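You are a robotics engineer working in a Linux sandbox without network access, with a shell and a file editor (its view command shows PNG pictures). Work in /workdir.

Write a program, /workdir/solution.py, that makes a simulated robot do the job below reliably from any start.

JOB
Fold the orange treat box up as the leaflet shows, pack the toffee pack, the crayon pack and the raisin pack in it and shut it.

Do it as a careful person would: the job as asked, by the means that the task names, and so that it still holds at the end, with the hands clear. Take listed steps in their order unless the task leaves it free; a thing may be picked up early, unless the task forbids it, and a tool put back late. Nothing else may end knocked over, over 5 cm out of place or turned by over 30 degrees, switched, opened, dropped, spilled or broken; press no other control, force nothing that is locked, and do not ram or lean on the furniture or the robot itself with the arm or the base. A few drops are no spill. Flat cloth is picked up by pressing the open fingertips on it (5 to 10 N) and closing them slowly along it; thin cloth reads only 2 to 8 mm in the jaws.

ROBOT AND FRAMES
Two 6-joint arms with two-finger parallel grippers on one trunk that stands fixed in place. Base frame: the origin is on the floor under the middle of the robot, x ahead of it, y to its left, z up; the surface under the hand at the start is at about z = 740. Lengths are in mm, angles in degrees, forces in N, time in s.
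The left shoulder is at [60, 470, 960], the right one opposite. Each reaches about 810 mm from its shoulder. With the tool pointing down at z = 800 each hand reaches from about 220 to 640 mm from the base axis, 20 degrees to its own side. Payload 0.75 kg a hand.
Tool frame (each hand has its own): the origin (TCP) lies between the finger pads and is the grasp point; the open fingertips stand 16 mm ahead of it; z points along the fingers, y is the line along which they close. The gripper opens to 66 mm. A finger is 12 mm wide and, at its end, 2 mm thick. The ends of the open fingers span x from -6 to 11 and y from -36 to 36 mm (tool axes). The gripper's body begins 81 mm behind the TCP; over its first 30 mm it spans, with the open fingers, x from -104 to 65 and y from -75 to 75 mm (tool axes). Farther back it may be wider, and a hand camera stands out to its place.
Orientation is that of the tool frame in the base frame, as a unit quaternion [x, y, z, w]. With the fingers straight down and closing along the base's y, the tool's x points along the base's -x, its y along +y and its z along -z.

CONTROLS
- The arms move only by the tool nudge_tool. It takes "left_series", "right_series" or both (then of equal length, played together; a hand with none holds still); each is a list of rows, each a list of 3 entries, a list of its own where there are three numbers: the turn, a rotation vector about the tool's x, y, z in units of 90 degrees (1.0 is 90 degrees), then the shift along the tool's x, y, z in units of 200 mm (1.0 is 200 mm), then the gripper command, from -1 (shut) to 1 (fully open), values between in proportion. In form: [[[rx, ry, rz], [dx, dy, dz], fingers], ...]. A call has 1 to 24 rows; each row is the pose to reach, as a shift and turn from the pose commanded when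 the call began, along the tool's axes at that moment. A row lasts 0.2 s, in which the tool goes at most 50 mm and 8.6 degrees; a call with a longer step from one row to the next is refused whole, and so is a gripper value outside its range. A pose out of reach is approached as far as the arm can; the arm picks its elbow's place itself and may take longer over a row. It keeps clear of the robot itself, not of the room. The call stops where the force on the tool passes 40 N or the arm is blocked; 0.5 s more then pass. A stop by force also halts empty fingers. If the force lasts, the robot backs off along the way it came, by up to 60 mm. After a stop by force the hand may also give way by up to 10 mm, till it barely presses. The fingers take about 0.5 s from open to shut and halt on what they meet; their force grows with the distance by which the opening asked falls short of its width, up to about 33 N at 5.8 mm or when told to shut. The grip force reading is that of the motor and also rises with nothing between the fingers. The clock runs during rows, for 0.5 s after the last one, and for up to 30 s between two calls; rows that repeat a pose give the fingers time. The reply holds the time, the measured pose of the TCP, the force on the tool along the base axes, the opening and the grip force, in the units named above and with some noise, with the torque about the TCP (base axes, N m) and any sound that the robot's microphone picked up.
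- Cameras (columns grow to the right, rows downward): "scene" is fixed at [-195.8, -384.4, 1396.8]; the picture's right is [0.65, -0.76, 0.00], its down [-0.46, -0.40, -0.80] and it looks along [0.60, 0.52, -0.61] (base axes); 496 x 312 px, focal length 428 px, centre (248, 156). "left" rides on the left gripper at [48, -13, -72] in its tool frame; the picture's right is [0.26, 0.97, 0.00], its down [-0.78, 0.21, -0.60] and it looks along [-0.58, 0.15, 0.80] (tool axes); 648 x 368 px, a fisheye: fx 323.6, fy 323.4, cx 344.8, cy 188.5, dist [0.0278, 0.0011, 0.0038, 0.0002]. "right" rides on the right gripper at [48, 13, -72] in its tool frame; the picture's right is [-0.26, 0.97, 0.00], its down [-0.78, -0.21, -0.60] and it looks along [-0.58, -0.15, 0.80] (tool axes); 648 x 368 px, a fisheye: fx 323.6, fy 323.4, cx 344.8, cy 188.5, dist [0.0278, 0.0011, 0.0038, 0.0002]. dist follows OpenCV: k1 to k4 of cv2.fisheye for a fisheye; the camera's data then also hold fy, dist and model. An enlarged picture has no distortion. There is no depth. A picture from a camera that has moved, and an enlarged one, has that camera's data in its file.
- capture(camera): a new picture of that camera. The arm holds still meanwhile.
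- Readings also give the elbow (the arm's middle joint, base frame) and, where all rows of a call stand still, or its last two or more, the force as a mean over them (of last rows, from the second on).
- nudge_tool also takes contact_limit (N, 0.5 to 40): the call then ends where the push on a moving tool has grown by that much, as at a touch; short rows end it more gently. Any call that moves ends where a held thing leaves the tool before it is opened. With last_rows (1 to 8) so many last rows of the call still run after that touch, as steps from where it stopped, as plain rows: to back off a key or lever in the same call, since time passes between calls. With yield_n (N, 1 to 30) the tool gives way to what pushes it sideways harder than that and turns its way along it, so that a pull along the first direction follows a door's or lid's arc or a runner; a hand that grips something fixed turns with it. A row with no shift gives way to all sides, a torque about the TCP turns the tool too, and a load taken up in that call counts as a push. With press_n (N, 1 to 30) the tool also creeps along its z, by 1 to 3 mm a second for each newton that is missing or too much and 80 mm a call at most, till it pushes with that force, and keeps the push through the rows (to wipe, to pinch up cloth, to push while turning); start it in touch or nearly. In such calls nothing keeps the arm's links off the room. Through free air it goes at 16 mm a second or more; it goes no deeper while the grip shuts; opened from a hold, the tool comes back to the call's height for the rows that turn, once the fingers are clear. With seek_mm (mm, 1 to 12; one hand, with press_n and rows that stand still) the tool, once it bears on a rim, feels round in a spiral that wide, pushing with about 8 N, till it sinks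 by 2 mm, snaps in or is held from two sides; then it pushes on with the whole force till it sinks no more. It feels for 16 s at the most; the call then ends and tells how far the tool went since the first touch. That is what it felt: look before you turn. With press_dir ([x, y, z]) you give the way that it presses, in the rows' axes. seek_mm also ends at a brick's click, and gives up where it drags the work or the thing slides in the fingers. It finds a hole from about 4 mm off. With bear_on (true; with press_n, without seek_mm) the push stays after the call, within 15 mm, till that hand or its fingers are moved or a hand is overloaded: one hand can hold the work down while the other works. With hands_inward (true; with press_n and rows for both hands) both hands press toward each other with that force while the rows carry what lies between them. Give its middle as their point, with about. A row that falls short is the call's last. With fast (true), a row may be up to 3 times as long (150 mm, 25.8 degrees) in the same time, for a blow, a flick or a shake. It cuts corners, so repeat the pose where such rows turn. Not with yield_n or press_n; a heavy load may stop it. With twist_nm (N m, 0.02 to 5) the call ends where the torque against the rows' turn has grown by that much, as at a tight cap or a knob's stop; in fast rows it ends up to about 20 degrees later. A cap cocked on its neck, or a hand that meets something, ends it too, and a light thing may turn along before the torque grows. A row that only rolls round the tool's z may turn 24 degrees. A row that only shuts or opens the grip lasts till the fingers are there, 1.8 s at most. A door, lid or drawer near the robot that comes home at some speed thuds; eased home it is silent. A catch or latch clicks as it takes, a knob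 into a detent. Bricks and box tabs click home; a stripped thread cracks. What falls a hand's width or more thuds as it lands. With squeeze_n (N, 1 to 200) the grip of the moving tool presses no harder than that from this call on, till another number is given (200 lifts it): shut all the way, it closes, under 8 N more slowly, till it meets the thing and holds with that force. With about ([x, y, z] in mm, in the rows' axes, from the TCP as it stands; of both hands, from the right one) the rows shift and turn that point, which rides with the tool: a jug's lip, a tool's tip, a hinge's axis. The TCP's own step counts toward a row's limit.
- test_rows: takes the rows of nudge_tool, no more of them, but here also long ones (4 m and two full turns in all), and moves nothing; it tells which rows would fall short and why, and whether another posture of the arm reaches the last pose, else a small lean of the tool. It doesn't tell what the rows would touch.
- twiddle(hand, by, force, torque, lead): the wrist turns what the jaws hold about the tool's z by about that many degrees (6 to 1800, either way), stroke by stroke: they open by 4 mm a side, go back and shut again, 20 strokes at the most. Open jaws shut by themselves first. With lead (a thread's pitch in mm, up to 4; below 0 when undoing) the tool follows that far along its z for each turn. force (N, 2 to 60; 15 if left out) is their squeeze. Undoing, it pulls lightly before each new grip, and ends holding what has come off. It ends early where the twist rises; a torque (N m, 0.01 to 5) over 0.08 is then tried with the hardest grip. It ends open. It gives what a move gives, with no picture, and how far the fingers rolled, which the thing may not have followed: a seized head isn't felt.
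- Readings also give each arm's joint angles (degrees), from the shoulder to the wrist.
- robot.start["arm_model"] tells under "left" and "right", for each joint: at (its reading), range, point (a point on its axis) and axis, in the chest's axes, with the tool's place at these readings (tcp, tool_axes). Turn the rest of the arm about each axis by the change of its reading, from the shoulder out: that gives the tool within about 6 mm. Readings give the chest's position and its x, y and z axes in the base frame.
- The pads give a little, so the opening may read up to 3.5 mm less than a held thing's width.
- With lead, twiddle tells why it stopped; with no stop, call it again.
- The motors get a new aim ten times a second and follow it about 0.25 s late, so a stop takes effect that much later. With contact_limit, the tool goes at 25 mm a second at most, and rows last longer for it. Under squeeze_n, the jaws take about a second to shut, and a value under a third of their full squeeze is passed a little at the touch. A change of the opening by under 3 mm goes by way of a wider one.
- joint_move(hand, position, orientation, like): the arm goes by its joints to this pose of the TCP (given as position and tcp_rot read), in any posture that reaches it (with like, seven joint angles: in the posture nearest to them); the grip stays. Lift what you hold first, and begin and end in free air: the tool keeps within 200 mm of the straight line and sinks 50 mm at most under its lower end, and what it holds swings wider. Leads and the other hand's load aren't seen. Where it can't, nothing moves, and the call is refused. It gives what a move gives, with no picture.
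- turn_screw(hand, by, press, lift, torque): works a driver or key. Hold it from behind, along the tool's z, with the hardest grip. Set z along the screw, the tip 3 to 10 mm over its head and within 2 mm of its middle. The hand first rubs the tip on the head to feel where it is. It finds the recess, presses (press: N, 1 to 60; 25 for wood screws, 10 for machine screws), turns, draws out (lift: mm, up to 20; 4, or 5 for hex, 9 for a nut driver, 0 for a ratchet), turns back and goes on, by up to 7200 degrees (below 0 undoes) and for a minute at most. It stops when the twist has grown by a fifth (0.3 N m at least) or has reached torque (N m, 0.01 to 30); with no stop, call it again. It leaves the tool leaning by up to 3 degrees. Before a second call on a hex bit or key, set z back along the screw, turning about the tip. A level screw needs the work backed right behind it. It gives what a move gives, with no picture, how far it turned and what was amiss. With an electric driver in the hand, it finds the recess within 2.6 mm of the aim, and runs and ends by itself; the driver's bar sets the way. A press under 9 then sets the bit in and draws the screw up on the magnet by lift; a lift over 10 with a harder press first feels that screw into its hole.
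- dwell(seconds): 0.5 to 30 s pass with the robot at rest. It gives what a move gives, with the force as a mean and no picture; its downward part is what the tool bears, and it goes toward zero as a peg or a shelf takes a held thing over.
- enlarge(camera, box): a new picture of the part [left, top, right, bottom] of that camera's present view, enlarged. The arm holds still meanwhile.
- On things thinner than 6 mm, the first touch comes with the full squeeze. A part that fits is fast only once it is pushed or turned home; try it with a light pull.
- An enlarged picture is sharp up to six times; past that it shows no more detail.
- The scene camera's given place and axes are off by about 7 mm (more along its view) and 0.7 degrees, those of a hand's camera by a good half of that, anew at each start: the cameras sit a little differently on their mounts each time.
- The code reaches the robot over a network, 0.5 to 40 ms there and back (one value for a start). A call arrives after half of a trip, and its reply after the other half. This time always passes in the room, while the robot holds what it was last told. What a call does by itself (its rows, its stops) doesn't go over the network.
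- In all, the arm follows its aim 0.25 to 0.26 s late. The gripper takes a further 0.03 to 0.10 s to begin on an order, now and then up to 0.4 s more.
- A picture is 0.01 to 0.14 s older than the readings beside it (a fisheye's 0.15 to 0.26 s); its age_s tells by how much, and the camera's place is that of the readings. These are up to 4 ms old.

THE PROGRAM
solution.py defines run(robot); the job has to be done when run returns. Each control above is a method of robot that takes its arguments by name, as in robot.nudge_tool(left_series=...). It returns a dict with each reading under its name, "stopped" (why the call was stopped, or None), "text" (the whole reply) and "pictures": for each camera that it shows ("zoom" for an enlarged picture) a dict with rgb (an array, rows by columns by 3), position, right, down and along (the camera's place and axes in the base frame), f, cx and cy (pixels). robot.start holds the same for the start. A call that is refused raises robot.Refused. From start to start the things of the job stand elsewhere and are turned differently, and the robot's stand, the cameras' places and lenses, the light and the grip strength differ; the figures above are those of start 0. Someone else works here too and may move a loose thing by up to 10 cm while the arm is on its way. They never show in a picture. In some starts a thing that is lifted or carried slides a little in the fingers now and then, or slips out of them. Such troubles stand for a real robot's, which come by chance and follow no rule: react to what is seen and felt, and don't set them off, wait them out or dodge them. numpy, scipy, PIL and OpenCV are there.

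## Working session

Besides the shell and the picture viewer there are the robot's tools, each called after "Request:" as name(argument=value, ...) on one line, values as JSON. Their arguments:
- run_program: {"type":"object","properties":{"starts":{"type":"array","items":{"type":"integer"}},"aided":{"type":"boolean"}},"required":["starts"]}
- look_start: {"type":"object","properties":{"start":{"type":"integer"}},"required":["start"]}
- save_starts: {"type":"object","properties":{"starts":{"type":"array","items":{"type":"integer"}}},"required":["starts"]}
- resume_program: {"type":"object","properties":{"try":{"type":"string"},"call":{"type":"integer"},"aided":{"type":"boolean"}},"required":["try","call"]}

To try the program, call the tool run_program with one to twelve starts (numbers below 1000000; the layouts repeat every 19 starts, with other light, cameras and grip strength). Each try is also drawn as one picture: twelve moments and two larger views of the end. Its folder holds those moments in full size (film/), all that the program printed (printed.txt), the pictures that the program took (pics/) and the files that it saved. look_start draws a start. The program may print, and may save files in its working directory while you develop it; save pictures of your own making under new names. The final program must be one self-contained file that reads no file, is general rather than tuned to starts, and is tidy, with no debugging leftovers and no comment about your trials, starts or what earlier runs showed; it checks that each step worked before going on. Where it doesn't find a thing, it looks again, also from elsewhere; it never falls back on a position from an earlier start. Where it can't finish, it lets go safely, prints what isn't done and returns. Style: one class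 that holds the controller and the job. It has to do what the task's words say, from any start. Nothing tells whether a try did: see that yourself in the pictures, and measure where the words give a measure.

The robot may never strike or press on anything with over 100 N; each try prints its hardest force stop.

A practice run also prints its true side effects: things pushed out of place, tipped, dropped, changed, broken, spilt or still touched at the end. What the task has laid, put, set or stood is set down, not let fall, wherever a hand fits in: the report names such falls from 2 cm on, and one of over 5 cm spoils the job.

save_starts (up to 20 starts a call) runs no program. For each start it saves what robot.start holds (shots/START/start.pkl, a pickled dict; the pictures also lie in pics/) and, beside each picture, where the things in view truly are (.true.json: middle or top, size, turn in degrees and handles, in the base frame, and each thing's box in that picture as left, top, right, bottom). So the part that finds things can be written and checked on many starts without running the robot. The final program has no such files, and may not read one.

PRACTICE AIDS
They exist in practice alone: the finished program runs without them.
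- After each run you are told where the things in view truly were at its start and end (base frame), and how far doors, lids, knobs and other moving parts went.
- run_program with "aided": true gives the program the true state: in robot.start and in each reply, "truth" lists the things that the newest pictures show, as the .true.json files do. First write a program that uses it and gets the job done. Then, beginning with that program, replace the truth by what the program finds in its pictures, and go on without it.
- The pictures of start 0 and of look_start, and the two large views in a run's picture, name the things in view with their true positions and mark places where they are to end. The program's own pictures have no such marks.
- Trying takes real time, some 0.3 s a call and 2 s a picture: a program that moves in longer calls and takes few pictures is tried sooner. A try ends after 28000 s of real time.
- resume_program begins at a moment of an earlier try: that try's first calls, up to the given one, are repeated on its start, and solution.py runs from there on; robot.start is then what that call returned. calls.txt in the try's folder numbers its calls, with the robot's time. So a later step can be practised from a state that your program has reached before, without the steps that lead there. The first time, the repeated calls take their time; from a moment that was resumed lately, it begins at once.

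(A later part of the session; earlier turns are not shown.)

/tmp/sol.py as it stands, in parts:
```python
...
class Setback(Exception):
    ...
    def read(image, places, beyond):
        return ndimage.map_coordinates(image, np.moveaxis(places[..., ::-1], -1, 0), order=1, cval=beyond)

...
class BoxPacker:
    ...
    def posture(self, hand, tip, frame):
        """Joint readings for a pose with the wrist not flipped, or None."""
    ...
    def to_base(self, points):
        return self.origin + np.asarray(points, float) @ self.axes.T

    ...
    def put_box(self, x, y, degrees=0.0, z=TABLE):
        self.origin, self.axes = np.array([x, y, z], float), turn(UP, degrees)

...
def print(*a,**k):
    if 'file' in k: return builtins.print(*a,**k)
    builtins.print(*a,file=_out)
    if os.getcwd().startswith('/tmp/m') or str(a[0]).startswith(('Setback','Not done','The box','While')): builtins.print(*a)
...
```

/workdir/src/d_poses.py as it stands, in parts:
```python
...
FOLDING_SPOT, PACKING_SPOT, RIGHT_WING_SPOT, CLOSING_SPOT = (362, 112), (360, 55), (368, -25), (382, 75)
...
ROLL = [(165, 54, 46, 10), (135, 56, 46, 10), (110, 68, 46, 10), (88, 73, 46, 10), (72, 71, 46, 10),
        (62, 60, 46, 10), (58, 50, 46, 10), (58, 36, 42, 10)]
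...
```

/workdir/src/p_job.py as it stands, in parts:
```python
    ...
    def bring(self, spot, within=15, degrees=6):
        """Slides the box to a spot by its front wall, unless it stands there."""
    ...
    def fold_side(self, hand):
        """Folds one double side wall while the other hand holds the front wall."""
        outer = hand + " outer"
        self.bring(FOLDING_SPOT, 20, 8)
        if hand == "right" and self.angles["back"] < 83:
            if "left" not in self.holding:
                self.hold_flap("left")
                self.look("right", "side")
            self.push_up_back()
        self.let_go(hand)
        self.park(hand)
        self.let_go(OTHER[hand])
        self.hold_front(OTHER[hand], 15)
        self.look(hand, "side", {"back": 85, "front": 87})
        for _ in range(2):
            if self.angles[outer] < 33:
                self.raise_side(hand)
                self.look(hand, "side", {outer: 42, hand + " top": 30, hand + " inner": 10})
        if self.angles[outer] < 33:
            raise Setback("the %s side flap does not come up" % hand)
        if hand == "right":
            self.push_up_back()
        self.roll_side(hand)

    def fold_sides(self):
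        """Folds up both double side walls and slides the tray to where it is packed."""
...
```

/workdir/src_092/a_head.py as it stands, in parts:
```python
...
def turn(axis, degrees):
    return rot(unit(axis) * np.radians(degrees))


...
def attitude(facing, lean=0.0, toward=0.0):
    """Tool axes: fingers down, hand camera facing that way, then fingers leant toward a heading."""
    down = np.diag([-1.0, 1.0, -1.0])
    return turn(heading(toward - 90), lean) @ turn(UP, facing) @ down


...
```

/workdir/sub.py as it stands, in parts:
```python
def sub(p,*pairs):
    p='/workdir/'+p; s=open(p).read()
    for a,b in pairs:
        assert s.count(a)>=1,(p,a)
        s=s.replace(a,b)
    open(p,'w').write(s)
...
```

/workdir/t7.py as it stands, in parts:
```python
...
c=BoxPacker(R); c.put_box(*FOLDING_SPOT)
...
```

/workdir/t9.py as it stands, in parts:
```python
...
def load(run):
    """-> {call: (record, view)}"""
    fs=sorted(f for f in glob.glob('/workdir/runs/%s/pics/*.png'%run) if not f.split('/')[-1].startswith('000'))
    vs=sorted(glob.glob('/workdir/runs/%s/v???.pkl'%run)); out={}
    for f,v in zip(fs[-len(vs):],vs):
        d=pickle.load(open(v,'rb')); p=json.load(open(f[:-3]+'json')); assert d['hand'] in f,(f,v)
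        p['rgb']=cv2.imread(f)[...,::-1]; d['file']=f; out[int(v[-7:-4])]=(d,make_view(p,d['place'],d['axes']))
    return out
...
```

```bash
cd /workdir && grep -n 'JOINT_LOW\|JOINT_HIGH' src/a_head.py; cat > /tmp/t.py <<'EOF'
exec(open('t19.py').read().split("W={")[0])
np.set_printoptions(precision=0,suppress=True)
c.arms=pickle.load(open('runs/092_start132/fold_sides.pkl','rb'))['arms']
for pose in ((362,112,0),(356.8,125.4,-6.3),(350,112,-9),(362,136,-4)):
    c.put_box(*pose)
    for lean in (30,24,18):
        o=[]
        for y,z,w,t in [(165,109,46,10)]+ROLL[:3]:
            frame = turn(X, -t) @ attitude(0, lean, 0); p=np.array([0,y,z+2.6])+frame[:,1]*w/2
            q=c.posture('left',c.to_base(p),c.axes@frame); o.append(None if q is None else np.degrees(q)[3:])
        print(pose,lean,*o)
EOF
python3 /tmp/t.py
```

```text
22:JOINT_LOW = np.radians([-170, -100, 10, -172, -100, -173])
23:JOINT_HIGH = np.radians([170, 68, 174, 172, 122, 173])
(362, 112, 0) 30 [-47.  13.  78.] [-115.   10.  147.] [-96.  12. 134.] [-76.  14. 117.]
(362, 112, 0) 24 [-18.  18.  48.] [-47.   6.  78.] [-47.  10.  82.] [-40.  14.  78.]
(362, 112, 0) 18 [-4. 25. 32.] [-5. 13. 33.] [-12.  15.  45.] [-14.  19.  50.]
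(356.8, 125.4, -6.3) 30 [-18.   9.  39.] None [-117.    6.  143.] [-80.   8. 111.]
(356.8, 125.4, -6.3) 24 [-1. 17. 20.] [ 6.  5. 13.] [-18.   6.  43.] [-23.  10.  52.]
(356.8, 125.4, -6.3) 18 [ 5. 26. 13.] [11. 14.  6.] [ 3. 15. 20.] [-3. 18. 29.]
(350, 112, -9) 30 [-14.   9.  34.] None [-114.    5.  139.] [-76.   7. 105.]
(350, 112, -9) 24 [ 1. 18. 18.] [9. 6. 9.] [-13.   7.  37.] [-20.  11.  47.]
(350, 112, -9) 18 [ 6. 26. 12.] [12. 15.  5.] [ 4. 16. 18.] [-2. 19. 27.]
(362, 136, -4) 30 [-22.   9.  44.] None [-118.    7.  145.] [-83.   8. 115.]
(362, 136, -4) 24 [-2. 17. 22.] [ 2.  4. 19.] [-24.   6.  49.] [-27.  10.  56.]
(362, 136, -4) 18 [ 4. 25. 15.] [11. 13.  8.] [ 2. 14. 22.] [-4. 18. 32.]
```

```bash
cd /workdir && python3 - <<'EOF'
from sub import *
sub('src/p_job.py',('''        self.bring(FOLDING_SPOT, 20, 8)
''','''        self.bring(FOLDING_SPOT, *((14, 5) if hand == "left" else (20, 8)))
'''))
EOF
./b ex/full2.py && ./ma 0 3 7 11 14 18 | grep -v -E 'lid has sprung|crank_wall|room [4567]$'; sed -n 1,94p src/a_head.py; cat src/z_run.py
```

```text
== 0 0 mock ok t=842 travel=361 calls=416 pics=52
== 3 0 mock ok t=862 travel=368 calls=427 pics=53
== 7 0 mock ok t=843 travel=361 calls=416 pics=52
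== 11 0 mock ok t=844 travel=361 calls=416 pics=52
   # 64 drag_to:1125<lay_out  ROOM table 84 room 2
   # 65 drag_to:1126<lay_out  ROOM table 79 room 2
   # 66 drag_to:1128<lay_out  ROOM table 78 room 1
== 14 0 mock ok t=827 travel=357 calls=405 pics=51
== 18 0 mock ok t=846 travel=365 calls=416 pics=52
"""Folds the roll-end treat box, packs three small packs into it and shuts it."""
import re
from contextlib import suppress
from functools import lru_cache
from itertools import product
from types import SimpleNamespace

import cv2
import numpy as np
from scipy import ndimage
from scipy.optimize import least_squares
from scipy.spatial.distance import cdist
from scipy.spatial.transform import Rotation

HANDS = ("left", "right")
SIDE = {"left": 1, "right": -1}
OTHER = {"left": "right", "right": "left"}
TABLE = 740.0
TIP = np.array([3.5, 0.0, 16.0])
FULL = 66.0
JOINTS = [0, 1, 3, 4, 5, 6]
JOINT_LOW = np.radians([-170, -100, 10, -172, -100, -173])
JOINT_HIGH = np.radians([170, 68, 174, 172, 122, 173])
# How far each joint trails its command after turning backward (row 0) and forward (row 1).
JOINT_LAG = np.radians([[0.16, 1.4, 0.6, 0.1, 0.25, 0.15], [-0.15, -0.6, -0.35, -0.25, -0.25, -0.1]])
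LAG_SPREAD = np.radians([0.2, 0.7, 0.5, 0.4, 0.3, 0.2])
JOINT_STIFFNESS = np.array([40.0, 230.0, 190.0, 9.0, 33.0, 9.0])
SOFT_JOINTS = np.array([1.0, 0.0, 0.0, 1.0, 1.0, 1.0])
# The hand behind its fingers, as (lowest corner, highest corner) in tool axes.
HAND_BLOCKS = np.array([
    [[-20, -75, -100], [22, 75, -73]], [[-40, -25, -135], [12, 25, -98]], [[-113, -22, -138], [-38, 22, -92]],
    [[20, -24, -92], [63, 24, -68]], [[-42, -42, -225], [42, 42, -135]]], float)
# An open finger near its end, as two cross sections (z, x from, x to, y from, y to) in tool axes.
FINGER = np.array([[16, -1.7, 8.2, 33, 35.2], [-4, -10.1, 11.7, 35.5, 45.4]])
X, Y, UP = np.eye(3)


class Setback(Exception):
    """A step of the job did not work out."""


def unit(v):
    v = np.asarray(v, float)
    return v / np.linalg.norm(v, axis=-1, keepdims=True)


def rot(v):
    """Rotation matrix of a rotation vector in radians."""
    angle = np.sqrt(v[0] ** 2 + v[1] ** 2 + v[2] ** 2)
    if angle < 1e-12:
        return np.eye(3)
    x, y, z = np.asarray(v) / angle
    k = np.array([[0, -z, y], [z, 0, -x], [-y, x, 0]])
    return np.eye(3) + np.sin(angle) * k + (1 - np.cos(angle)) * k @ k


def rotvec(matrix):
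    return Rotation.from_matrix(matrix).as_rotvec()


def turn(axis, degrees):
    return rot(unit(axis) * np.radians(degrees))


def heading(degrees):
    return np.array([np.cos(np.radians(degrees)), np.sin(np.radians(degrees)), 0.0])


def attitude(facing, lean=0.0, toward=0.0):
    """Tool axes: fingers down, hand camera facing that way, then fingers leant toward a heading."""
    down = np.diag([-1.0, 1.0, -1.0])
    return turn(heading(toward - 90), lean) @ turn(UP, facing) @ down


def make_arm(start, hand):
    model, chest = start["arm_model"][hand], np.array(start["chest position"])
    rest = np.radians(model["at"])[JOINTS]
    picture, tool = start["pictures"][hand], Rotation.from_quat(start[hand + "_tcp_rot"]).as_matrix()
    lens_axes = tool.T @ np.array([picture["right"], picture["down"], picture["along"]]).T
    return SimpleNamespace(
        rest=rest, points=np.array(model["point"])[JOINTS] + chest, axes=unit(np.array(model["axis"])[JOINTS]),
        tcp=np.array(model["tcp"]) + chest, frame=Rotation.from_matrix(np.array(model["tool_axes"]).T).as_matrix(),
        lens=tool.T @ (np.array(picture["position"]) - start[hand + "_position"]),
        lens_axes=Rotation.from_matrix(lens_axes).as_matrix(),
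        offset=np.zeros(6), mount=np.zeros(6), lag=JOINT_LAG.copy(),
        sent=rest.copy(), goal=rest.copy(), read=rest.copy(), width=FULL, push=np.zeros(3),
        lead=np.zeros(6), extra=np.zeros(6))


def forward(arm, q):
    """Pose of the TCP at joint angles q, with the joints' points and axes."""
    frame, shift, points, axes = np.eye(3), np.zeros(3), [], []
    for axis, point, angle in zip(arm.axes, arm.points, q - arm.rest):
        points.append(frame @ point + shift)


def run(robot):
    BoxPacker(robot).do_job()
```

```bash
cd /workdir && cat src/c_see.py
```

```text
def sampled(outline, spacing):
    """Points along a closed outline, its corners among them."""
    return np.concatenate([np.linspace(a, b, 1 + int(np.linalg.norm(b - a) / spacing), endpoint=False)
                           for a, b in zip(outline, np.roll(outline, -1, 0))])


RIMS = {name: [np.insert(sampled(panel.outline, 6.0), 2, z, axis=1) for z in (0.0, CARD)]
        for name, panel in PANELS.items()}


def box_faces(angles):
    """The outlines of both faces of every panel, in the box's frame."""
    places = folded(angles)
    return [rim @ places[name][0].T + places[name][1] for name, rims in RIMS.items() for rim in rims]


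def box_points(angles):
    """Points all over the box's panels, in the box's frame."""
    places = folded(angles)
    return np.concatenate([(rims[0][::2] * share + rims[0].mean(0) * (1 - share)) @ places[name][0].T + places[name][1]
                           for name, rims in RIMS.items() for share in (1.0, 0.6)])


def block_faces(size):
    """The outlines of the faces of a block of this size that stands on the origin."""
    square = np.array([[-1, -1], [1, -1], [1, 1], [-1, 1]])
    return [sampled(np.insert(square, axis, side, axis=1) * np.array(size) / 2 + UP * size[2] / 2, 4.0)
            for axis in range(3) for side in (-1, 1)]


def placed(faces, x, y, degrees, z=TABLE):
    frame = turn(UP, degrees)
    return [face @ frame.T + (x, y, z) for face in faces]


def pack_points(pack):
    return np.concatenate(placed(block_faces(pack.size), *pack.values))[::3]


def make_view(picture, place, axes):
    """A picture with its lens, its camera's pose and what each pixel's colour says."""
    rgb = cv2.GaussianBlur(picture["rgb"].astype(np.float32), (0, 0), 0.7)
    total, bright = rgb.sum(2) + 1, rgb.max(2)
    warm, red = (rgb[..., 0] - rgb[..., 2]) / total, (rgb[..., 0] - rgb[..., 1]) / total
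    pale = (np.abs(warm) < 0.1) & (bright > 0.6 * np.percentile(bright, 97))
    cloth = [np.median(v[pale]) for v in (warm, red, bright)] if pale.sum() > 200 else (0.0, 0.0, 180.0)
    return SimpleNamespace(
        place=place, axes=axes, warm=warm - cloth[0], red=red - cloth[1], bright=bright / cloth[2], rgb=rgb,
        focal=np.array([picture["f"], picture["fy"]]), centre=np.array([picture["cx"], picture["cy"]]) - 0.5,
        bend=np.r_[picture["dist"][::-1], 1.0])


def project(view, points):
    """Columns and rows at which a hand's camera shows points of the base frame."""
    x, y, z = ((points - view.place) @ view.axes).T
    radius = np.hypot(x, y) + 1e-9
    angle = np.minimum(np.arctan2(radius, z), 1.7)
    scale = angle * np.polyval(view.bend, angle ** 2) / radius
    return np.stack([x * scale, y * scale], -1) * view.focal + view.centre


def card_evidence(view):
    """1 where a pixel shows orange card, -1 where it shows the tablecloth, 0 where it shows something else."""
    hue = np.abs(view.red - 0.63 * view.warm) < 0.035 + 0.1 * np.abs(view.warm)
    sure = hue & (view.warm > 0.2) & (view.bright > 0.75)
    level = np.clip(np.median(view.warm[sure]), 0.25, 0.5) if sure.sum() > 200 else 0.4
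    evidence = np.clip(2 * view.warm / level - 1, -1, 1)
    return evidence * (hue & (view.bright > np.interp(evidence, (0.5, 1), (0.45, 0.3))))


def covered(shape, loops):
    """The pixels inside any of these outlines."""
    mask = np.zeros(shape, np.uint8)
    for loop in loops:
        cv2.fillPoly(mask, [np.round(loop * 16).astype(np.int32)], 1, shift=4)
    return mask


def pixel_loops(view, faces):
    return np.split(project(view, np.concatenate(faces)), np.cumsum([len(face) for face in faces[:-1]]))


def climb(sights, model, guess, spread, sizes, starts=()):
    """Coarse search for the values at which a model covers most of its colour and least of the cloth."""
    small = [(view, cv2.resize(evidence, None, fx=0.5, fy=0.5, interpolation=cv2.INTER_AREA))
             for view, evidence in sights]

    def score(values):
        faces = model(values)
        return sum(evidence[covered(evidence.shape, [loop / 2 - 0.25 for loop in pixel_loops(view, faces)]) > 0].sum()
                   for view, evidence in small) - 8 * np.sum(((values - guess) / spread) ** 2)

    values = max([np.array(guess, float), *starts], key=score)
    best = score(values)
    for size in sizes:
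        for _ in range(8):
            before = best
            for step in np.r_[np.diag(spread * size), -np.diag(spread * size)]:
                tried = score(values + step)
                if tried > best:
                    values, best = values + step, tried
            if best == before:
                break
    return values


def match_outline(evidence, loops, reach):
    """Pairs the points of a drawn shape's silhouette with the nearest edges of the picture across them."""
    mask = cv2.morphologyEx(covered(evidence.shape, loops), cv2.MORPH_CLOSE, np.ones((5, 5), np.uint8))
    points = np.concatenate(loops)
    along = np.concatenate([np.roll(loop, -1, 0) - np.roll(loop, 1, 0) for loop in loops])
    normals = unit(along[:, ::-1] * (1, -1) + 1e-9)

    def read(image, places, beyond):
        return ndimage.map_coordinates(image, np.moveaxis(places[..., ::-1], -1, 0), order=1, cval=beyond)

    ahead, behind = (read(mask.astype(np.float32), points + side * 1.8 * normals, 1.0) < 0.5 for side in (1, -1))
    chosen = np.flatnonzero(ahead != behind)
    normals = normals[chosen] * np.where(ahead[chosen], 1, -1)[:, None]
    steps = np.arange(-reach - 2.5, reach + 3.1, 0.5)
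    lines = read(evidence, points[chosen, None] + normals[:, None] * steps[:, None], 0.0)
    inner, before, after, outer = lines[:, :-11], lines[:, 5:-6], lines[:, 6:-5], lines[:, 11:]
    offsets = np.where((inner > 0.3) & (before > 0) & (after <= 0) & (outer < -0.3),
                       steps[5:-6] + 0.5 * before / np.maximum(before - after, 1e-6), np.inf)
    offsets = offsets[np.arange(len(chosen)), np.abs(offsets).argmin(1)] if len(chosen) else np.zeros(0)
    found = np.isfinite(offsets)
    plain = np.abs(lines[:, [len(steps) // 2 - 6, len(steps) // 2 + 6]]).min(1) > 0.3
    targets = points[chosen[found]] + normals[found] * offsets[found, None]
    return chosen[found], normals[found], targets, int((plain | found).sum())


def fit_outline(evidences, draw, guess, spread, start, reaches):
    """Fits values so that the silhouettes that draw(values) gives lie on the edges in the pictures."""
    values, prior = np.array(start, float), np.diag(1 / spread ** 2)
    for reach in reaches:
        matches = [match_outline(evidence, loops, reach) for evidence, loops in zip(evidences, draw(values))]

        def misses(tried):
            return np.concatenate([((np.concatenate(loops)[chosen] - targets) * normals).sum(1)
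                                   for loops, (chosen, normals, targets, _) in zip(draw(tried), matches)])

        miss = misses(values)
        slopes = np.array([misses(values + step) - miss for step in np.eye(len(values)) * 0.05]).T / 0.05
        change = np.zeros(len(values))
        for _ in range(5):
            weights = 0.25 / (1 + ((miss + slopes @ change) / (reach / 3)) ** 2) ** 2
            knowledge = slopes.T @ (slopes * weights[:, None]) + prior
            change = -np.linalg.solve(knowledge, slopes.T @ (weights * miss) + prior @ (values - guess))
        values = values + change
    good = int((np.abs(miss + slopes @ change) < 2).sum())
    return SimpleNamespace(values=values, doubt=np.linalg.inv(knowledge), good=good,
                           share=good / max(1, sum(match[3] for match in matches)))


def merit(fit):
    return fit.good * fit.share


def moved_view(view, change):
    """The view from a camera shifted (mm) and turned (degrees) in the base frame."""
    return SimpleNamespace(**{**vars(view), "place": view.place + change[:3],
                              "axes": rot(np.radians(change[3:])) @ view.axes})


def locate_camera(view, blank):
    """The camera's pose in the frame of the flat blank, from a rough pose (x, y, turn) of the blank."""
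    evidence, flat = card_evidence(view), box_faces({})
    blank = climb([(view, evidence)], lambda values: placed(flat, *values), blank, np.array([60.0, 60.0, 24.0]),
                  (0.5, 0.25, 0.12, 0.05))
    faces = placed(flat, *blank)
    fit = fit_outline([evidence], lambda change: [pixel_loops(moved_view(view, change), faces)], np.zeros(6),
                      np.array([30.0, 30.0, 20.0, 5.0, 5.0, 5.0]), np.zeros(6), (30, 24, 18, 12, 8, 5, 3, 3))
    seen, back = moved_view(view, fit.values), turn(UP, -blank[2])
    both = np.kron(np.eye(2), back)
    fit.place, fit.axes = back @ (seen.place - (*blank[:2], TABLE)), back @ seen.axes
    fit.doubt, fit.blank = both @ fit.doubt @ both.T, blank
    return fit


def finger_faces(side):
    """The outlines of the four faces of an open finger's end, in tool axes."""
    rings = [np.array([[x0, side * y0, z], [x1, side * y0, z], [x1, side * y1, z], [x0, side * y1, z]])
             for z, x0, x1, y0, y1 in FINGER]
    return [sampled(np.array([rings[0][k - 1], rings[0][k], rings[1][k], rings[1][k - 1]]), 0.8) for k in range(4)]


def locate_mount(arm, views):
    """How a camera sits off its mount, from where its pictures show the hand's own dark fingertips."""
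    evidence = np.clip((0.62 - np.sort([view.bright for view in views], 0)[-2]) / 0.3, -1, 1)
    view = SimpleNamespace(**{**vars(views[0]), "place": arm.lens, "axes": arm.lens_axes})
    faces = finger_faces(1) + finger_faces(-1)
    return fit_outline([evidence], lambda change: [pixel_loops(moved_view(view, change), faces)], np.zeros(6),
                       np.array([4.0, 4.0, 4.0, 0.3, 0.3, 0.3]), np.zeros(6), (36, 24, 16, 10, 6, 3))


def calibrate_arms(arms, sightings, mounts, blank):
    """Fits both arms' joint offsets and camera mounts and the blank's pose to the cameras' poses over the blank."""
    def whitener(doubt):
        return np.linalg.cholesky(np.linalg.inv(doubt)).T

    play = np.diag([1, 1, 1, 0.06, 0.06, 0.06])
    seen = [(hand, q, fit, whitener(fit.doubt / 3 + play)) for hand, q, fit in sightings]
    held = {hand: whitener(fit.doubt + np.diag([0.1, 0.1, 0.1, 0, 0, 0])) for hand, fit in mounts.items()}

    def misses(values):
        own, back = dict(zip(HANDS, values[3:].reshape(2, 12))), turn(UP, -values[2])
        rows = []
        for hand, q, fit, weight in seen:
            place, axes = camera_pose(arms[hand], q + np.radians(own[hand][:6]), own[hand][6:])
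            rows.append(weight @ np.r_[back @ (place - (*values[:2], TABLE)) - fit.place,
                                       np.degrees(rotvec(back @ axes @ fit.axes.T))])
        for hand in HANDS:
            rows += [own[hand][:6] / (3, 1.5, 1.5, 4, 2, 3), held[hand] @ (own[hand][6:] - mounts[hand].values)]
        return np.concatenate(rows)

    first = least_squares(misses, np.r_[blank, np.zeros(24)], max_nfev=8)
    best = least_squares(misses, first.x, loss="soft_l1", f_scale=2.0, max_nfev=12)
    worst = np.abs(best.fun[:6 * len(seen)]).reshape(-1, 6).max(1)
    return best.x[:3], dict(zip(HANDS, best.x[3:].reshape(2, 12))), worst


def table_edge(view):
    """The y of the table's right edge, or None where the picture does not show it."""
    xs, ys = np.meshgrid(np.arange(280.0, 560, 20), np.arange(-190.0, -320, -2), indexing="ij")
    pixels = project(view, np.stack([xs.ravel(), ys.ravel(), np.full(xs.size, TABLE)], -1))
    bright = ndimage.map_coordinates(view.bright, pixels.T[::-1], order=1).reshape(xs.shape)
    edges = [ys[0, np.flatnonzero(line > 0.62)[-1]] for line in bright if line.max() > 0.62]
    return np.percentile(edges, 75) if len(edges) > 4 else None


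def pack_tint(view, name):
    """How strongly each pixel has a pack's colour: about 1 on the pack, 0 or less on cloth and card."""
    return (view.warm * PACKS[name].tint[0] + view.red * PACKS[name].tint[1]) * (view.warm * PACKS[name].warm > 0)


def ray_to_level(view, pixel, z):
    """The point at a height that a pixel shows."""
    flat = (pixel - view.centre) / view.focal
    angle = radius = np.linalg.norm(flat) + 1e-9
    for _ in range(5):
        angle = radius / np.polyval(view.bend, angle ** 2)
    way = view.axes @ np.r_[flat / radius * np.sin(angle), np.cos(angle)]
    return view.place + way * (z - view.place[2]) / min(way[2], -1e-3)


def locate_pack(view, name, floor=TABLE):
    """Where a pack lies and how it is turned, or None where the picture does not show it."""
    tint = pack_tint(view, name)
    mask = ((tint > 0.4) & (view.bright > 0.3)).astype(np.uint8)
    mask = cv2.morphologyEx(cv2.morphologyEx(mask, cv2.MORPH_OPEN, np.ones((3, 3))), cv2.MORPH_CLOSE, np.ones((9, 9)))
    count, labels, stats, middles = cv2.connectedComponentsWithStats(mask)
    blobs = []
    for label in range(1, count):
        spot = ray_to_level(view, middles[label], floor + 14)
        area = stats[label, cv2.CC_STAT_AREA] * (np.linalg.norm(spot - view.place) / view.focal[0]) ** 2
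        if 300 < area < 6000 and 190 < spot[0] < 670 and -260 < spot[1] < 300:
            blobs.append((area, label, spot))
    if not blobs:
        return None
    _, label, spot = max(blobs, key=lambda blob: blob[0])
    evidence = np.clip(2.4 * tint / np.median(tint[labels == label]) - 1, -1, 1)
    evidence *= view.bright > np.where(evidence > 0, 0.2, 0.42)
    hull = covered(mask.shape, [cv2.convexHull(np.argwhere(labels == label)[:, ::-1])[:, 0]])
    core = cv2.erode(hull | (evidence > 0.99), np.ones((5, 5)))
    filled = np.where(core > 0, 1.0, evidence).astype(np.float32)
    wide, long, high = PACKS[name].size
    fits = []
    for size in ((long, wide, high), (long, high, wide)):
        faces = block_faces(size)
        for yaw in (-60, 0, 60):
            def model(values):
                return placed(faces, *values, floor)
            spread = np.array([30.0, 30.0, 90.0])
            rough = climb([(view, filled)], model, np.r_[spot[:2], yaw], spread, (0.2, 0.07))
            fit = fit_outline([filled], lambda values: [pixel_loops(view, model(values))], rough, spread, rough,
                              (8, 4, 3))
            fit.size, fit.place = size, np.r_[fit.values[:2], floor + size[2] / 2]
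            fit.yaw = (fit.values[2] + 90) % 180 - 90
            fits.append(fit)
            if fit.share > 0.85 and fit.good > 40 and size[2] == high:
                return fit
    best = max(fits, key=lambda fit: merit(fit) * (1.3 if fit.size[2] == high else 1.0))
    return best if best.good > 15 else None
```

```bash
cd /workdir && rm -rf src_099 && cp -r src src_099 && ./b && wc solution.py && awk 'length>120' solution.py | wc -l && grep -n -E 'open\(|pickle|truth|import os' solution.py; python3 -m pyflakes solution.py 2>/dev/null; md5sum solution.py
```

```text
 1723 10774 87852 solution.py
0
156:    """The hand's pose and blocks and points on them and on the forearm, in truth and as the joints read."""
455b743f39698842db8617b4e422f27f  solution.py
```

Request:
run_program(starts=[1000,1001,1002,1003,1004,1005,1006,1007,1008,1009,1010,1011])

```text
start 1000: the program ran to its end; ended at 1077 s after 589 calls; force stops 1, the hardest at 40 N; side effects: none; picture: runs/099_start1000/film.png
truly, at the start (base frame, mm): orange treat box middle [370.0, 160.0, 741.0], turned -121.0 degrees; toffee pack middle [265.0, -41.0, 749.0], turned -109.0 degrees; orange treat box inside top [374.0, 158.0, 743.0], turned -121.0 degrees; crayon pack middle [376.0, -33.0, 748.0], turned -120.0 degrees; raisin pack middle [449.0, -144.0, 749.0], turned -105.0 degrees; orange treat box left outer wall middle [426.0, 252.0, 741.0], turned to -0.0 degrees (shut 90.0, open 0.0); orange treat box left front ear middle [359.0, 286.0, 741.0], turned to -0.0 degrees (shut 90.0, open 0.0); orange treat box left wall top middle [440.0, 276.0, 741.0], turned to -0.0 degrees (shut 90.0, open 0.0); orange treat box left inner wall middle [454.0, 299.0, 741.0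], turned to 0.0 degrees (shut 90.0, open 0.0); orange treat box left back ear middle [487.0, 209.0, 741.0], turned to 0.0 degrees (shut 90.0, open 0.0); orange treat box front wall middle [305.0, 199.0, 741.0], turned to 0.0 degrees (shut 90.0, open 0.0); ball of twine middle [572.0, 298.0, 776.0], turned -93.0 degrees; handle tip middle [309.0, 392.0, 746.0], turned 0.0 degrees; orange treat box back wall middle [436.0, 120.0, 741.0], turned to -0.0 degrees (shut 90.0, open 0.0); tipped twine middle [420.0, 416.0, 742.0]; orange treat box left lid wing middle [546.0, 158.0, 741.0], turned to 0.0 degrees (shut 90.0, open 0.0)
truly, at the end (base frame, mm): orange treat box middle [379.0, 78.0, 741.0], turned -81.0 degrees; toffee pack middle [393.0, 27.0, 752.0], turned -75.0 degrees; orange treat box inside top [383.0, 79.0, 743.0], turned -81.0 degrees; crayon pack middle [378.0, 131.0, 751.0], turned -92.0 degrees; raisin pack middle [381.0, 75.0, 752.0], turned -79.0 degrees; orange treat box left lid wing middle [370.0, 151.0, 814.0], turned to 86.5 degrees (shut 90.0, open 0.0); orange treat box left wall top middle [367.0, 158.0, 791.0], turned to 82.9 degrees (shut 90.0, open 0.0); handle tip middle [309.0, 392.0, 746.0], turned 0.0 degrees; orange treat box left outer wall middle [366.0, 161.0, 766.0], turned to 89.4 degrees (shut 90.0, open 0.0); orange treat box left inner wall middle [367.0, 154.0, 768.0], turned to 96.2 degrees (shut 90.0, open 0.0); orange treat box left front ear middle [335.0, 152.0, 767.0], turned to 89.4 degrees (shut 90.0, open 0.0); handle tip middle [309.0, 440.0, 746.0], turned 0.0 degrees; tipped twine middle [420.0, 416.0, 742.0]; orange treat box tuck flap middle [340.0, 72.0, 852.0], turned to 70.8 degrees (shut 90.0, open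 0.0); orange treat box lid middle [394.0, 80.0, 826.0], turned to 43.5 degrees (shut 90.0, open 0.0); orange treat box right lid wing middle [392.0, 6.0, 814.0], turned to 86.6 degrees (shut 90.0, open 0.0)
truly, parts that move: orange treat box left outer wall turns from 90 (shut) to 0 (open) degrees: -0 at the start, -0.9 to 90.4 on the way, 89.4 at the end; orange treat box left front ear turns from 90 (shut) to 0 (open) degrees: -0 at the start, -37.4 to 157.1 on the way, 89.4 at the end; orange treat box left wall top turns from 90 (shut) to 0 (open) degrees: -0 at the start, -0.7 to 95.4 on the way, 82.9 at the end; orange treat box left inner wall turns from 90 (shut) to 0 (open) degrees: 0 at the start, 0 to 110.4 on the way, 96.2 at the end; orange treat box left back ear turns from 90 (shut) to 0 (open) degrees: 0 at the start, -38.7 to 157.4 on the way, 89.4 at the end; orange treat box front wall turns from 90 (shut) to 0 (open) degrees: 0 at the start, 0 to 146.4 on the way, 82.9 at the end; orange treat box back wall turns from 90 (shut) to 0 (open) degrees: -0 at the start, -0.1 to 92.7 on the way, 91.6 at the end; orange treat box left lid wing turns from 90 (shut) to 0 (open) degrees: 0 at the start, 0 to 146.2 on the way, 86.5 at the end
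Setback while laying it out: the crayon pack is not in the fingers.
Setback while folding the side walls: a move was cut short: stopped in row 10 (right hand): the force on the tool passed its limit at 40 N (the readings are from after the stop); the commanded pose is now the measured one.
The box is folded, packed and shut.

start 1001: the program ran to its end; ended at 1309 s after 718 calls; force stops 0; side effects: none; picture: runs/099_start1001/film.png
truly, at the start (base frame, mm): orange treat box middle [300.0, 144.0, 741.0], turned -116.0 degrees; toffee pack middle [253.0, -137.0, 749.0], turned -102.0 degrees; orange treat box inside top [303.0, 143.0, 743.0], turned -116.0 degrees; crayon pack middle [499.0, -55.0, 748.0], turned -62.0 degrees; raisin pack middle [516.0, -132.0, 749.0], turned -66.0 degrees; orange treat box left back ear middle [412.0, 203.0, 741.0], turned to 0.0 degrees (shut 90.0, open 0.0); orange treat box left wall top middle [360.0, 266.0, 741.0], turned to -0.0 degrees (shut 90.0, open 0.0); orange treat box left outer wall middle [347.0, 241.0, 741.0], turned to -0.0 degrees (shut 90.0, open 0.0); orange treat box left inner wall middle [371.0, 291.0, 741.0], turned to 0.0 degrees (shut 90.0, open 0.0); orange treat box left lid wing middle [475.0, 158.0, 741.0], turned to 0.0 degrees (shut 90.0, open 0.0); orange treat box back wall middle [368.0, 111.0, 741.0], turned to -0.0 degrees (shut 90.0, open 0.0); ball of twine middle [581.0, 339.0, 776.0], turned -65.0 degrees; orange treat box left front ear middle [278.0, 269.0, 741.0], turned to -0.0 degrees (shut 90.0, open 0.0); orange treat box lid middle [435.0, 78.0, 741.0], turned to -0.0 degrees (shut 90.0, open 0.0); tipped twine middle [420.0, 416.0, 742.0];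 handle tip middle [309.0, 392.0, 746.0], turned 0.0 degrees
truly, at the end (base frame, mm): orange treat box middle [369.0, 64.0, 741.0], turned -87.0 degrees; toffee pack middle [368.0, 8.0, 752.0], turned -87.0 degrees; orange treat box left wall top middle [365.0, 145.0, 791.0], turned to 82.1 degrees (shut 90.0, open 0.0); orange treat box left lid wing middle [362.0, 137.0, 784.0], turned to 88.2 degrees (shut 90.0, open 0.0); orange treat box left outer wall middle [365.0, 148.0, 766.0], turned to 89.5 degrees (shut 90.0, open 0.0); orange treat box left front ear middle [333.0, 143.0, 767.0], turned to 89.6 degrees (shut 90.0, open 0.0); orange treat box left inner wall middle [365.0, 141.0, 768.0], turned to 96.9 degrees (shut 90.0, open 0.0); orange treat box right wall top middle [374.0, -16.0, 791.0], turned to 81.4 degrees (shut 90.0, open 0.0); mug middle [597.0, -330.0, 927.0], turned -160.0 degrees; orange treat box right lid wing middle [370.0, -8.0, 784.0], turned to 88.2 degrees (shut 90.0, open 0.0); orange treat box right front ear middle [341.0, -17.0, 767.0], turned to 89.6 degrees (shut 90.0, open 0.0); orange treat box lid middle [371.0, 65.0, 801.0], turned to 76.5 degrees (shut 90.0, open 0.0); orange treat box right outer wall middle [374.0, -19.0, 766.0], turned to 89.5 degrees (shut 90.0, open 0.0); orange treat box right inner wall middle [374.0, -12.0, 768.0], turned to 97.6 degrees (shut 90.0, open 0.0); orange treat box tuck flap middle [320.0, 62.0, 791.0], turned to 95.4 degrees (shut 90.0, open 0.0); eyelet bucket middle [360.0, 565.0, 812.0], turned 147.0 degrees
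truly, parts that move: orange treat box left back ear turns from 90 (shut) to 0 (open) degrees: 0 at the start, -39.7 to 159.1 on the way, 89.4 at the end; orange treat box left wall top turns from 90 (shut) to 0 (open) degrees: -0 at the start, -0.4 to 94.7 on the way, 82.1 at the end; orange treat box left outer wall turns from 90 (shut) to 0 (open) degrees: -0 at the start, -0.1 to 90.2 on the way, 89.5 at the end; orange treat box left inner wall turns from 90 (shut) to 0 (open) degrees: 0 at the start, 0 to 110.5 on the way, 96.9 at the end; orange treat box left lid wing turns from 90 (shut) to 0 (open) degrees: 0 at the start, -12.3 to 147.4 on the way, 88.2 at the end; orange treat box back wall turns from 90 (shut) to 0 (open) degrees: -0 at the start, -0 to 92.6 on the way, 91.3 at the end; orange treat box left front ear turns from 90 (shut) to 0 (open) degrees: -0 at the start, -37.7 to 152 on the way, 89.6 at the end; orange treat box lid turns from 90 (shut) to 0 (open) degrees: -0 at the start, -6.3 to 78.2 on the way, 76.5 at the end
Setback while shutting the lid: the lid has sprung open.
Setback while shutting the lid: the lid has sprung open.
Setback while shutting the lid: the lid has sprung open.
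Setback while shutting the lid: the lid has sprung open.
Not done: shutting the lid.

start 1002: the program ran to its end; ended at 1199 s after 648 calls; force stops 1, the hardest at 47 N; side effects: none; picture: runs/099_start1002/film.png
truly, at the start (base frame, mm): orange treat box middle [356.0, 96.0, 741.0], turned -110.0 degrees; toffee pack middle [309.0, -141.0, 749.0], turned -112.0 degrees; orange treat box inside top [360.0, 95.0, 743.0], turned -110.0 degrees; crayon pack middle [405.0, -117.0, 748.0], turned -81.0 degrees; raisin pack middle [536.0, -151.0, 749.0], turned -73.0 degrees; orange treat box front wall middle [285.0, 122.0, 741.0], turned to 0.0 degrees (shut 90.0, open 0.0); orange treat box left front ear middle [321.0, 218.0, 741.0], turned to -0.0 degrees (shut 90.0, open 0.0); orange treat box left outer wall middle [393.0, 198.0, 741.0], turned to -0.0 degrees (shut 90.0, open 0.0); orange treat box left wall top middle [402.0, 224.0, 741.0], turned to -0.0 degrees (shut 90.0, open 0.0); orange treat box left inner wall middle [412.0, 250.0, 741.0], turned to 0.0 degrees (shut 90.0, open 0.0); orange treat box back wall middle [428.0, 70.0, 741.0], turned to -0.0 degrees (shut 90.0, open 0.0); orange treat box left back ear middle [461.0, 167.0, 741.0], turned to 0.0 degrees (shut 90.0, open 0.0); orange treat box right front ear middle [251.0, 26.0, 741.0], turned to -0.0 degrees (shut 90.0, open 0.0); orange treat box right outer wall middle [320.0, -5.0, 741.0], turned to -0.0 degrees (shut 90.0, open 0.0); orange treat box right inner wall middle [301.0, -57.0, 741.0], turned to 0.0 degrees (shut 90.0, open 0.0); orange treat box right wall top middle [310.0, -31.0, 741.0], turned to -0.0 degrees (shut 90.0, open 0.0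)
truly, at the end (base frame, mm): orange treat box middle [425.0, 74.0, 741.0], turned -88.0 degrees; toffee pack middle [428.0, 19.0, 752.0], turned -86.0 degrees; raisin pack middle [425.0, 74.0, 752.0], turned -86.0 degrees; orange treat box left wall top middle [421.0, 154.0, 791.0], turned to 82.8 degrees (shut 90.0, open 0.0); orange treat box left lid wing middle [418.0, 146.0, 790.0], turned to 88.0 degrees (shut 90.0, open 0.0); tipped twine middle [420.0, 416.0, 742.0]; orange treat box left front ear middle [389.0, 152.0, 767.0], turned to 89.6 degrees (shut 90.0, open 0.0); orange treat box left outer wall middle [421.0, 157.0, 766.0], turned to 89.4 degrees (shut 90.0, open 0.0); orange treat box left inner wall middle [422.0, 150.0, 768.0], turned to 96.3 degrees (shut 90.0, open 0.0); mug middle [597.0, -330.0, 927.0], turned -160.0 degrees; orange treat box tuck flap middle [376.0, 72.0, 801.0], turned to 95.7 degrees (shut 90.0, open 0.0); orange treat box right wall top middle [428.0, -6.0, 791.0], turned to 82.6 degrees (shut 90.0, open 0.0); orange treat box lid middle [428.0, 74.0, 806.0], turned to 70.9 degrees (shut 90.0, open 0.0); orange treat box right lid wing middle [424.0, 1.0, 790.0], turned to 88.0 degrees (shut 90.0, open 0.0); orange treat box right front ear middle [396.0, -8.0, 767.0], turned to 89.6 degrees (shut 90.0, open 0.0); ball of twine middle [587.0, 355.0, 776.0], turned -91.0 degrees
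truly, parts that move: orange treat box front wall turns from 90 (shut) to 0 (open) degrees: 0 at the start, -0.1 to 146.1 on the way, 82.8 at the end; orange treat box left front ear turns from 90 (shut) to 0 (open) degrees: -0 at the start, -36.4 to 155.1 on the way, 89.6 at the end; orange treat box left outer wall turns from 90 (shut) to 0 (open) degrees: -0 at the start, -0.1 to 90.5 on the way, 89.4 at the end; orange treat box left wall top turns from 90 (shut) to 0 (open) degrees: -0 at the start, -0.6 to 96.1 on the way, 82.8 at the end; orange treat box left inner wall turns from 90 (shut) to 0 (open) degrees: 0 at the start, 0 to 110 on the way, 96.3 at the end; orange treat box back wall turns from 90 (shut) to 0 (open) degrees: -0 at the start, -0 to 92.6 on the way, 91.2 at the end; orange treat box left back ear turns from 90 (shut) to 0 (open) degrees: 0 at the start, -40 to 152 on the way, 89.4 at the end; orange treat box right front ear turns from 90 (shut) to 0 (open) degrees: -0 at the start, -27.2 to 156.2 on the way, 89.6 at the end
Setback while shutting the lid: the lid has sprung open.
Setback while shutting the lid: the lid has sprung open.
Setback while shutting the lid: the lid has sprung open.
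Setback while shutting the lid: a move was cut short: stopped in row 2 (left hand): the force on the tool passed its limit at 47 N (the readings are from after the stop); the commanded pose is now the measured one.
Not done: shutting the lid.

start 1003: the program ran to its end; ended at 881 s after 474 calls; force stops 1, the hardest at 40 N; side effects: none; picture: runs/099_start1003/film.png
truly, at the start (base frame, mm): orange treat box middle [362.0, 140.0, 741.0], turned -58.0 degrees; toffee pack middle [264.0, -43.0, 749.0], turned -58.0 degrees; orange treat box inside top [366.0, 142.0, 743.0], turned -58.0 degrees; crayon pack middle [347.0, -158.0, 748.0], turned -88.0 degrees; raisin pack middle [516.0, -125.0, 749.0], turned -96.0 degrees; mug middle [597.0, -330.0, 927.0], turned -160.0 degrees; orange treat box right inner wall middle [449.0, 2.0, 741.0], turned to 0.0 degrees (shut 90.0, open 0.0); orange treat box right front ear middle [353.0, 14.0, 741.0], turned to -0.0 degrees (shut 90.0, open 0.0); orange treat box right wall top middle [435.0, 25.0, 741.0], turned to -0.0 degrees (shut 90.0, open 0.0); orange treat box right outer wall middle [420.0, 49.0, 741.0], turned to -0.0 degrees (shut 90.0, open 0.0); orange treat box front wall middle [298.0, 100.0, 741.0], turned to 0.0 degrees (shut 90.0, open 0.0); orange treat box left front ear middle [245.0, 187.0, 741.0], turned to -0.0 degrees (shut 90.0, open 0.0); orange treat box left outer wall middle [305.0, 231.0, 741.0], turned to -0.0 degrees (shut 90.0, open 0.0); orange treat box left wall top middle [290.0, 255.0, 741.0], turned to -0.0 degrees (shut 90.0, open 0.0); orange treat box left inner wall middle [275.0, 278.0, 741.0], turned to 0.0 degrees (shut 90.0, open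 0.0); orange treat box right back ear middle [480.0, 93.0, 741.0], turned to 0.0 degrees (shut 90.0, open 0.0)
truly, at the end (base frame, mm): orange treat box middle [358.0, 54.0, 741.0], turned -88.0 degrees; toffee pack middle [368.0, 2.0, 752.0], turned -81.0 degrees; orange treat box inside top [362.0, 55.0, 743.0], turned -88.0 degrees; crayon pack middle [359.0, 110.0, 751.0], turned -95.0 degrees; raisin pack middle [361.0, 53.0, 752.0], turned -87.0 degrees; orange treat box left lid wing middle [416.0, 146.0, 841.0], turned to 0.1 degrees (shut 90.0, open 0.0); orange treat box left wall top middle [355.0, 135.0, 791.0], turned to 83.0 degrees (shut 90.0, open 0.0); orange treat box right lid wing middle [421.0, -33.0, 841.0], turned to 1.2 degrees (shut 90.0, open 0.0); orange treat box left outer wall middle [355.0, 138.0, 766.0], turned to 89.4 degrees (shut 90.0, open 0.0); orange treat box left inner wall middle [355.0, 131.0, 768.0], turned to 96.0 degrees (shut 90.0, open 0.0); orange treat box left front ear middle [324.0, 134.0, 766.0], turned to 89.4 degrees (shut 90.0, open 0.0); orange treat box left back ear middle [387.0, 136.0, 766.0], turned to 89.4 degrees (shut 90.0, open 0.0); orange treat box tuck flap middle [425.0, 56.0, 910.0], turned to -0.0 degrees (shut 90.0, open 0.0); orange treat box right wall top middle [360.0, -26.0, 791.0], turned to 78.5 degrees (shut 90.0, open 0.0); mug middle [597.0, -330.0, 927.0], turned -160.0 degrees; orange treat box right outer wall middle [360.0, -29.0, 766.0], turned to 89.5 degrees (shut 90.0, open 0.0)
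truly, parts that move: orange treat box right inner wall turns from 90 (shut) to 0 (open) degrees: 0 at the start, 0 to 111.5 on the way, 100.5 at the end; orange treat box right front ear turns from 90 (shut) to 0 (open) degrees: -0 at the start, -27.1 to 157.3 on the way, 89.4 at the end; orange treat box right wall top turns from 90 (shut) to 0 (open) degrees: -0 at the start, -0 to 96.4 on the way, 78.5 at the end; orange treat box right outer wall turns from 90 (shut) to 0 (open) degrees: -0 at the start, -0.9 to 91.9 on the way, 89.5 at the end; orange treat box front wall turns from 90 (shut) to 0 (open) degrees: 0 at the start, 0 to 146.2 on the way, 85.9 at the end; orange treat box left front ear turns from 90 (shut) to 0 (open) degrees: -0 at the start, -36 to 157.6 on the way, 89.4 at the end; orange treat box left outer wall turns from 90 (shut) to 0 (open) degrees: -0 at the start, -0.2 to 90.5 on the way, 89.4 at the end; orange treat box left wall top turns from 90 (shut) to 0 (open) degrees: -0 at the start, -0.7 to 94.3 on the way, 83 at the end
Setback while folding the side walls: a move was cut short: stopped in row 9 (right hand): the force on the tool passed its limit at 40 N (the readings are from after the stop); the commanded pose is now the measured one.
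Setback while packing: not all packs lie in the box.
Setback while packing: the crayon pack is not to be seen.
Setback while packing: the crayon pack is not to be seen.
Setback while packing: the crayon pack is not to be seen.
Not done: packing, folding the wings, folding the tuck flap, shutting the lid.

start 1004: the program ran to its end; ended at 1467 s after 819 calls; force stops 1, the hardest at 40 N; side effects: none; picture: runs/099_start1004/film.png
truly, at the start (base frame, mm): orange treat box middle [438.0, 126.0, 741.0], turned -74.0 degrees; toffee pack middle [367.0, -118.0, 749.0], turned -93.0 degrees; orange treat box inside top [441.0, 127.0, 743.0], turned -74.0 degrees; crayon pack middle [462.0, -114.0, 748.0], turned -107.0 degrees; raisin pack middle [552.0, -127.0, 749.0], turned -109.0 degrees; orange treat box front wall middle [365.0, 104.0, 741.0], turned to 0.0 degrees (shut 90.0, open 0.0); orange treat box left front ear middle [337.0, 202.0, 741.0], turned to -0.0 degrees (shut 90.0, open 0.0); orange treat box right inner wall middle [484.0, -31.0, 741.0], turned to 0.0 degrees (shut 90.0, open 0.0); orange treat box right front ear middle [395.0, 7.0, 741.0], turned to -0.0 degrees (shut 90.0, open 0.0); orange treat box left outer wall middle [407.0, 229.0, 741.0], turned to -0.0 degrees (shut 90.0, open 0.0); orange treat box left wall top middle [399.0, 256.0, 741.0], turned to -0.0 degrees (shut 90.0, open 0.0); orange treat box right wall top middle [476.0, -5.0, 741.0], turned to -0.0 degrees (shut 90.0, open 0.0); mug middle [647.0, -330.0, 927.0], turned -160.0 degrees; orange treat box right outer wall middle [468.0, 22.0, 741.0], turned to -0.0 degrees (shut 90.0, open 0.0); orange treat box left inner wall middle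 [392.0, 282.0, 741.0], turned to 0.0 degrees (shut 90.0, open 0.0); orange treat box back wall middle [511.0, 147.0, 741.0], turned to -0.0 degrees (shut 90.0, open 0.0)
truly, at the end (base frame, mm): orange treat box middle [364.0, 72.0, 741.0], turned -88.0 degrees; orange treat box inside top [368.0, 73.0, 743.0], turned -88.0 degrees; orange treat box left wall top middle [361.0, 153.0, 791.0], turned to 81.9 degrees (shut 90.0, open 0.0); orange treat box left lid wing middle [358.0, 145.0, 784.0], turned to 88.2 degrees (shut 90.0, open 0.0); orange treat box left outer wall middle [361.0, 156.0, 766.0], turned to 89.5 degrees (shut 90.0, open 0.0); orange treat box left front ear middle [329.0, 151.0, 767.0], turned to 89.5 degrees (shut 90.0, open 0.0); orange treat box left inner wall middle [361.0, 149.0, 768.0], turned to 97.2 degrees (shut 90.0, open 0.0); tipped twine middle [470.0, 416.0, 742.0]; orange treat box right wall top middle [366.0, -8.0, 791.0], turned to 81.3 degrees (shut 90.0, open 0.0); orange treat box lid middle [365.0, 72.0, 801.0], turned to 76.2 degrees (shut 90.0, open 0.0); orange treat box right lid wing middle [363.0, 0.0, 784.0], turned to 88.2 degrees (shut 90.0, open 0.0); orange treat box tuck flap middle [314.0, 71.0, 791.0], turned to 95.6 degrees (shut 90.0, open 0.0); orange treat box right outer wall middle [366.0, -11.0, 766.0], turned to 89.5 degrees (shut 90.0, open 0.0); orange treat box right front ear middle [334.0, -9.0, 767.0], turned to 89.6 degrees (shut 90.0, open 0.0); orange treat box right inner wall middle [366.0, -4.0, 768.0], turned to 97.7 degrees (shut 90.0, open 0.0); orange treat box front wall middle [309.0, 71.0, 765.0], turned to 82.7 degrees (shut 90.0, open 0.0)
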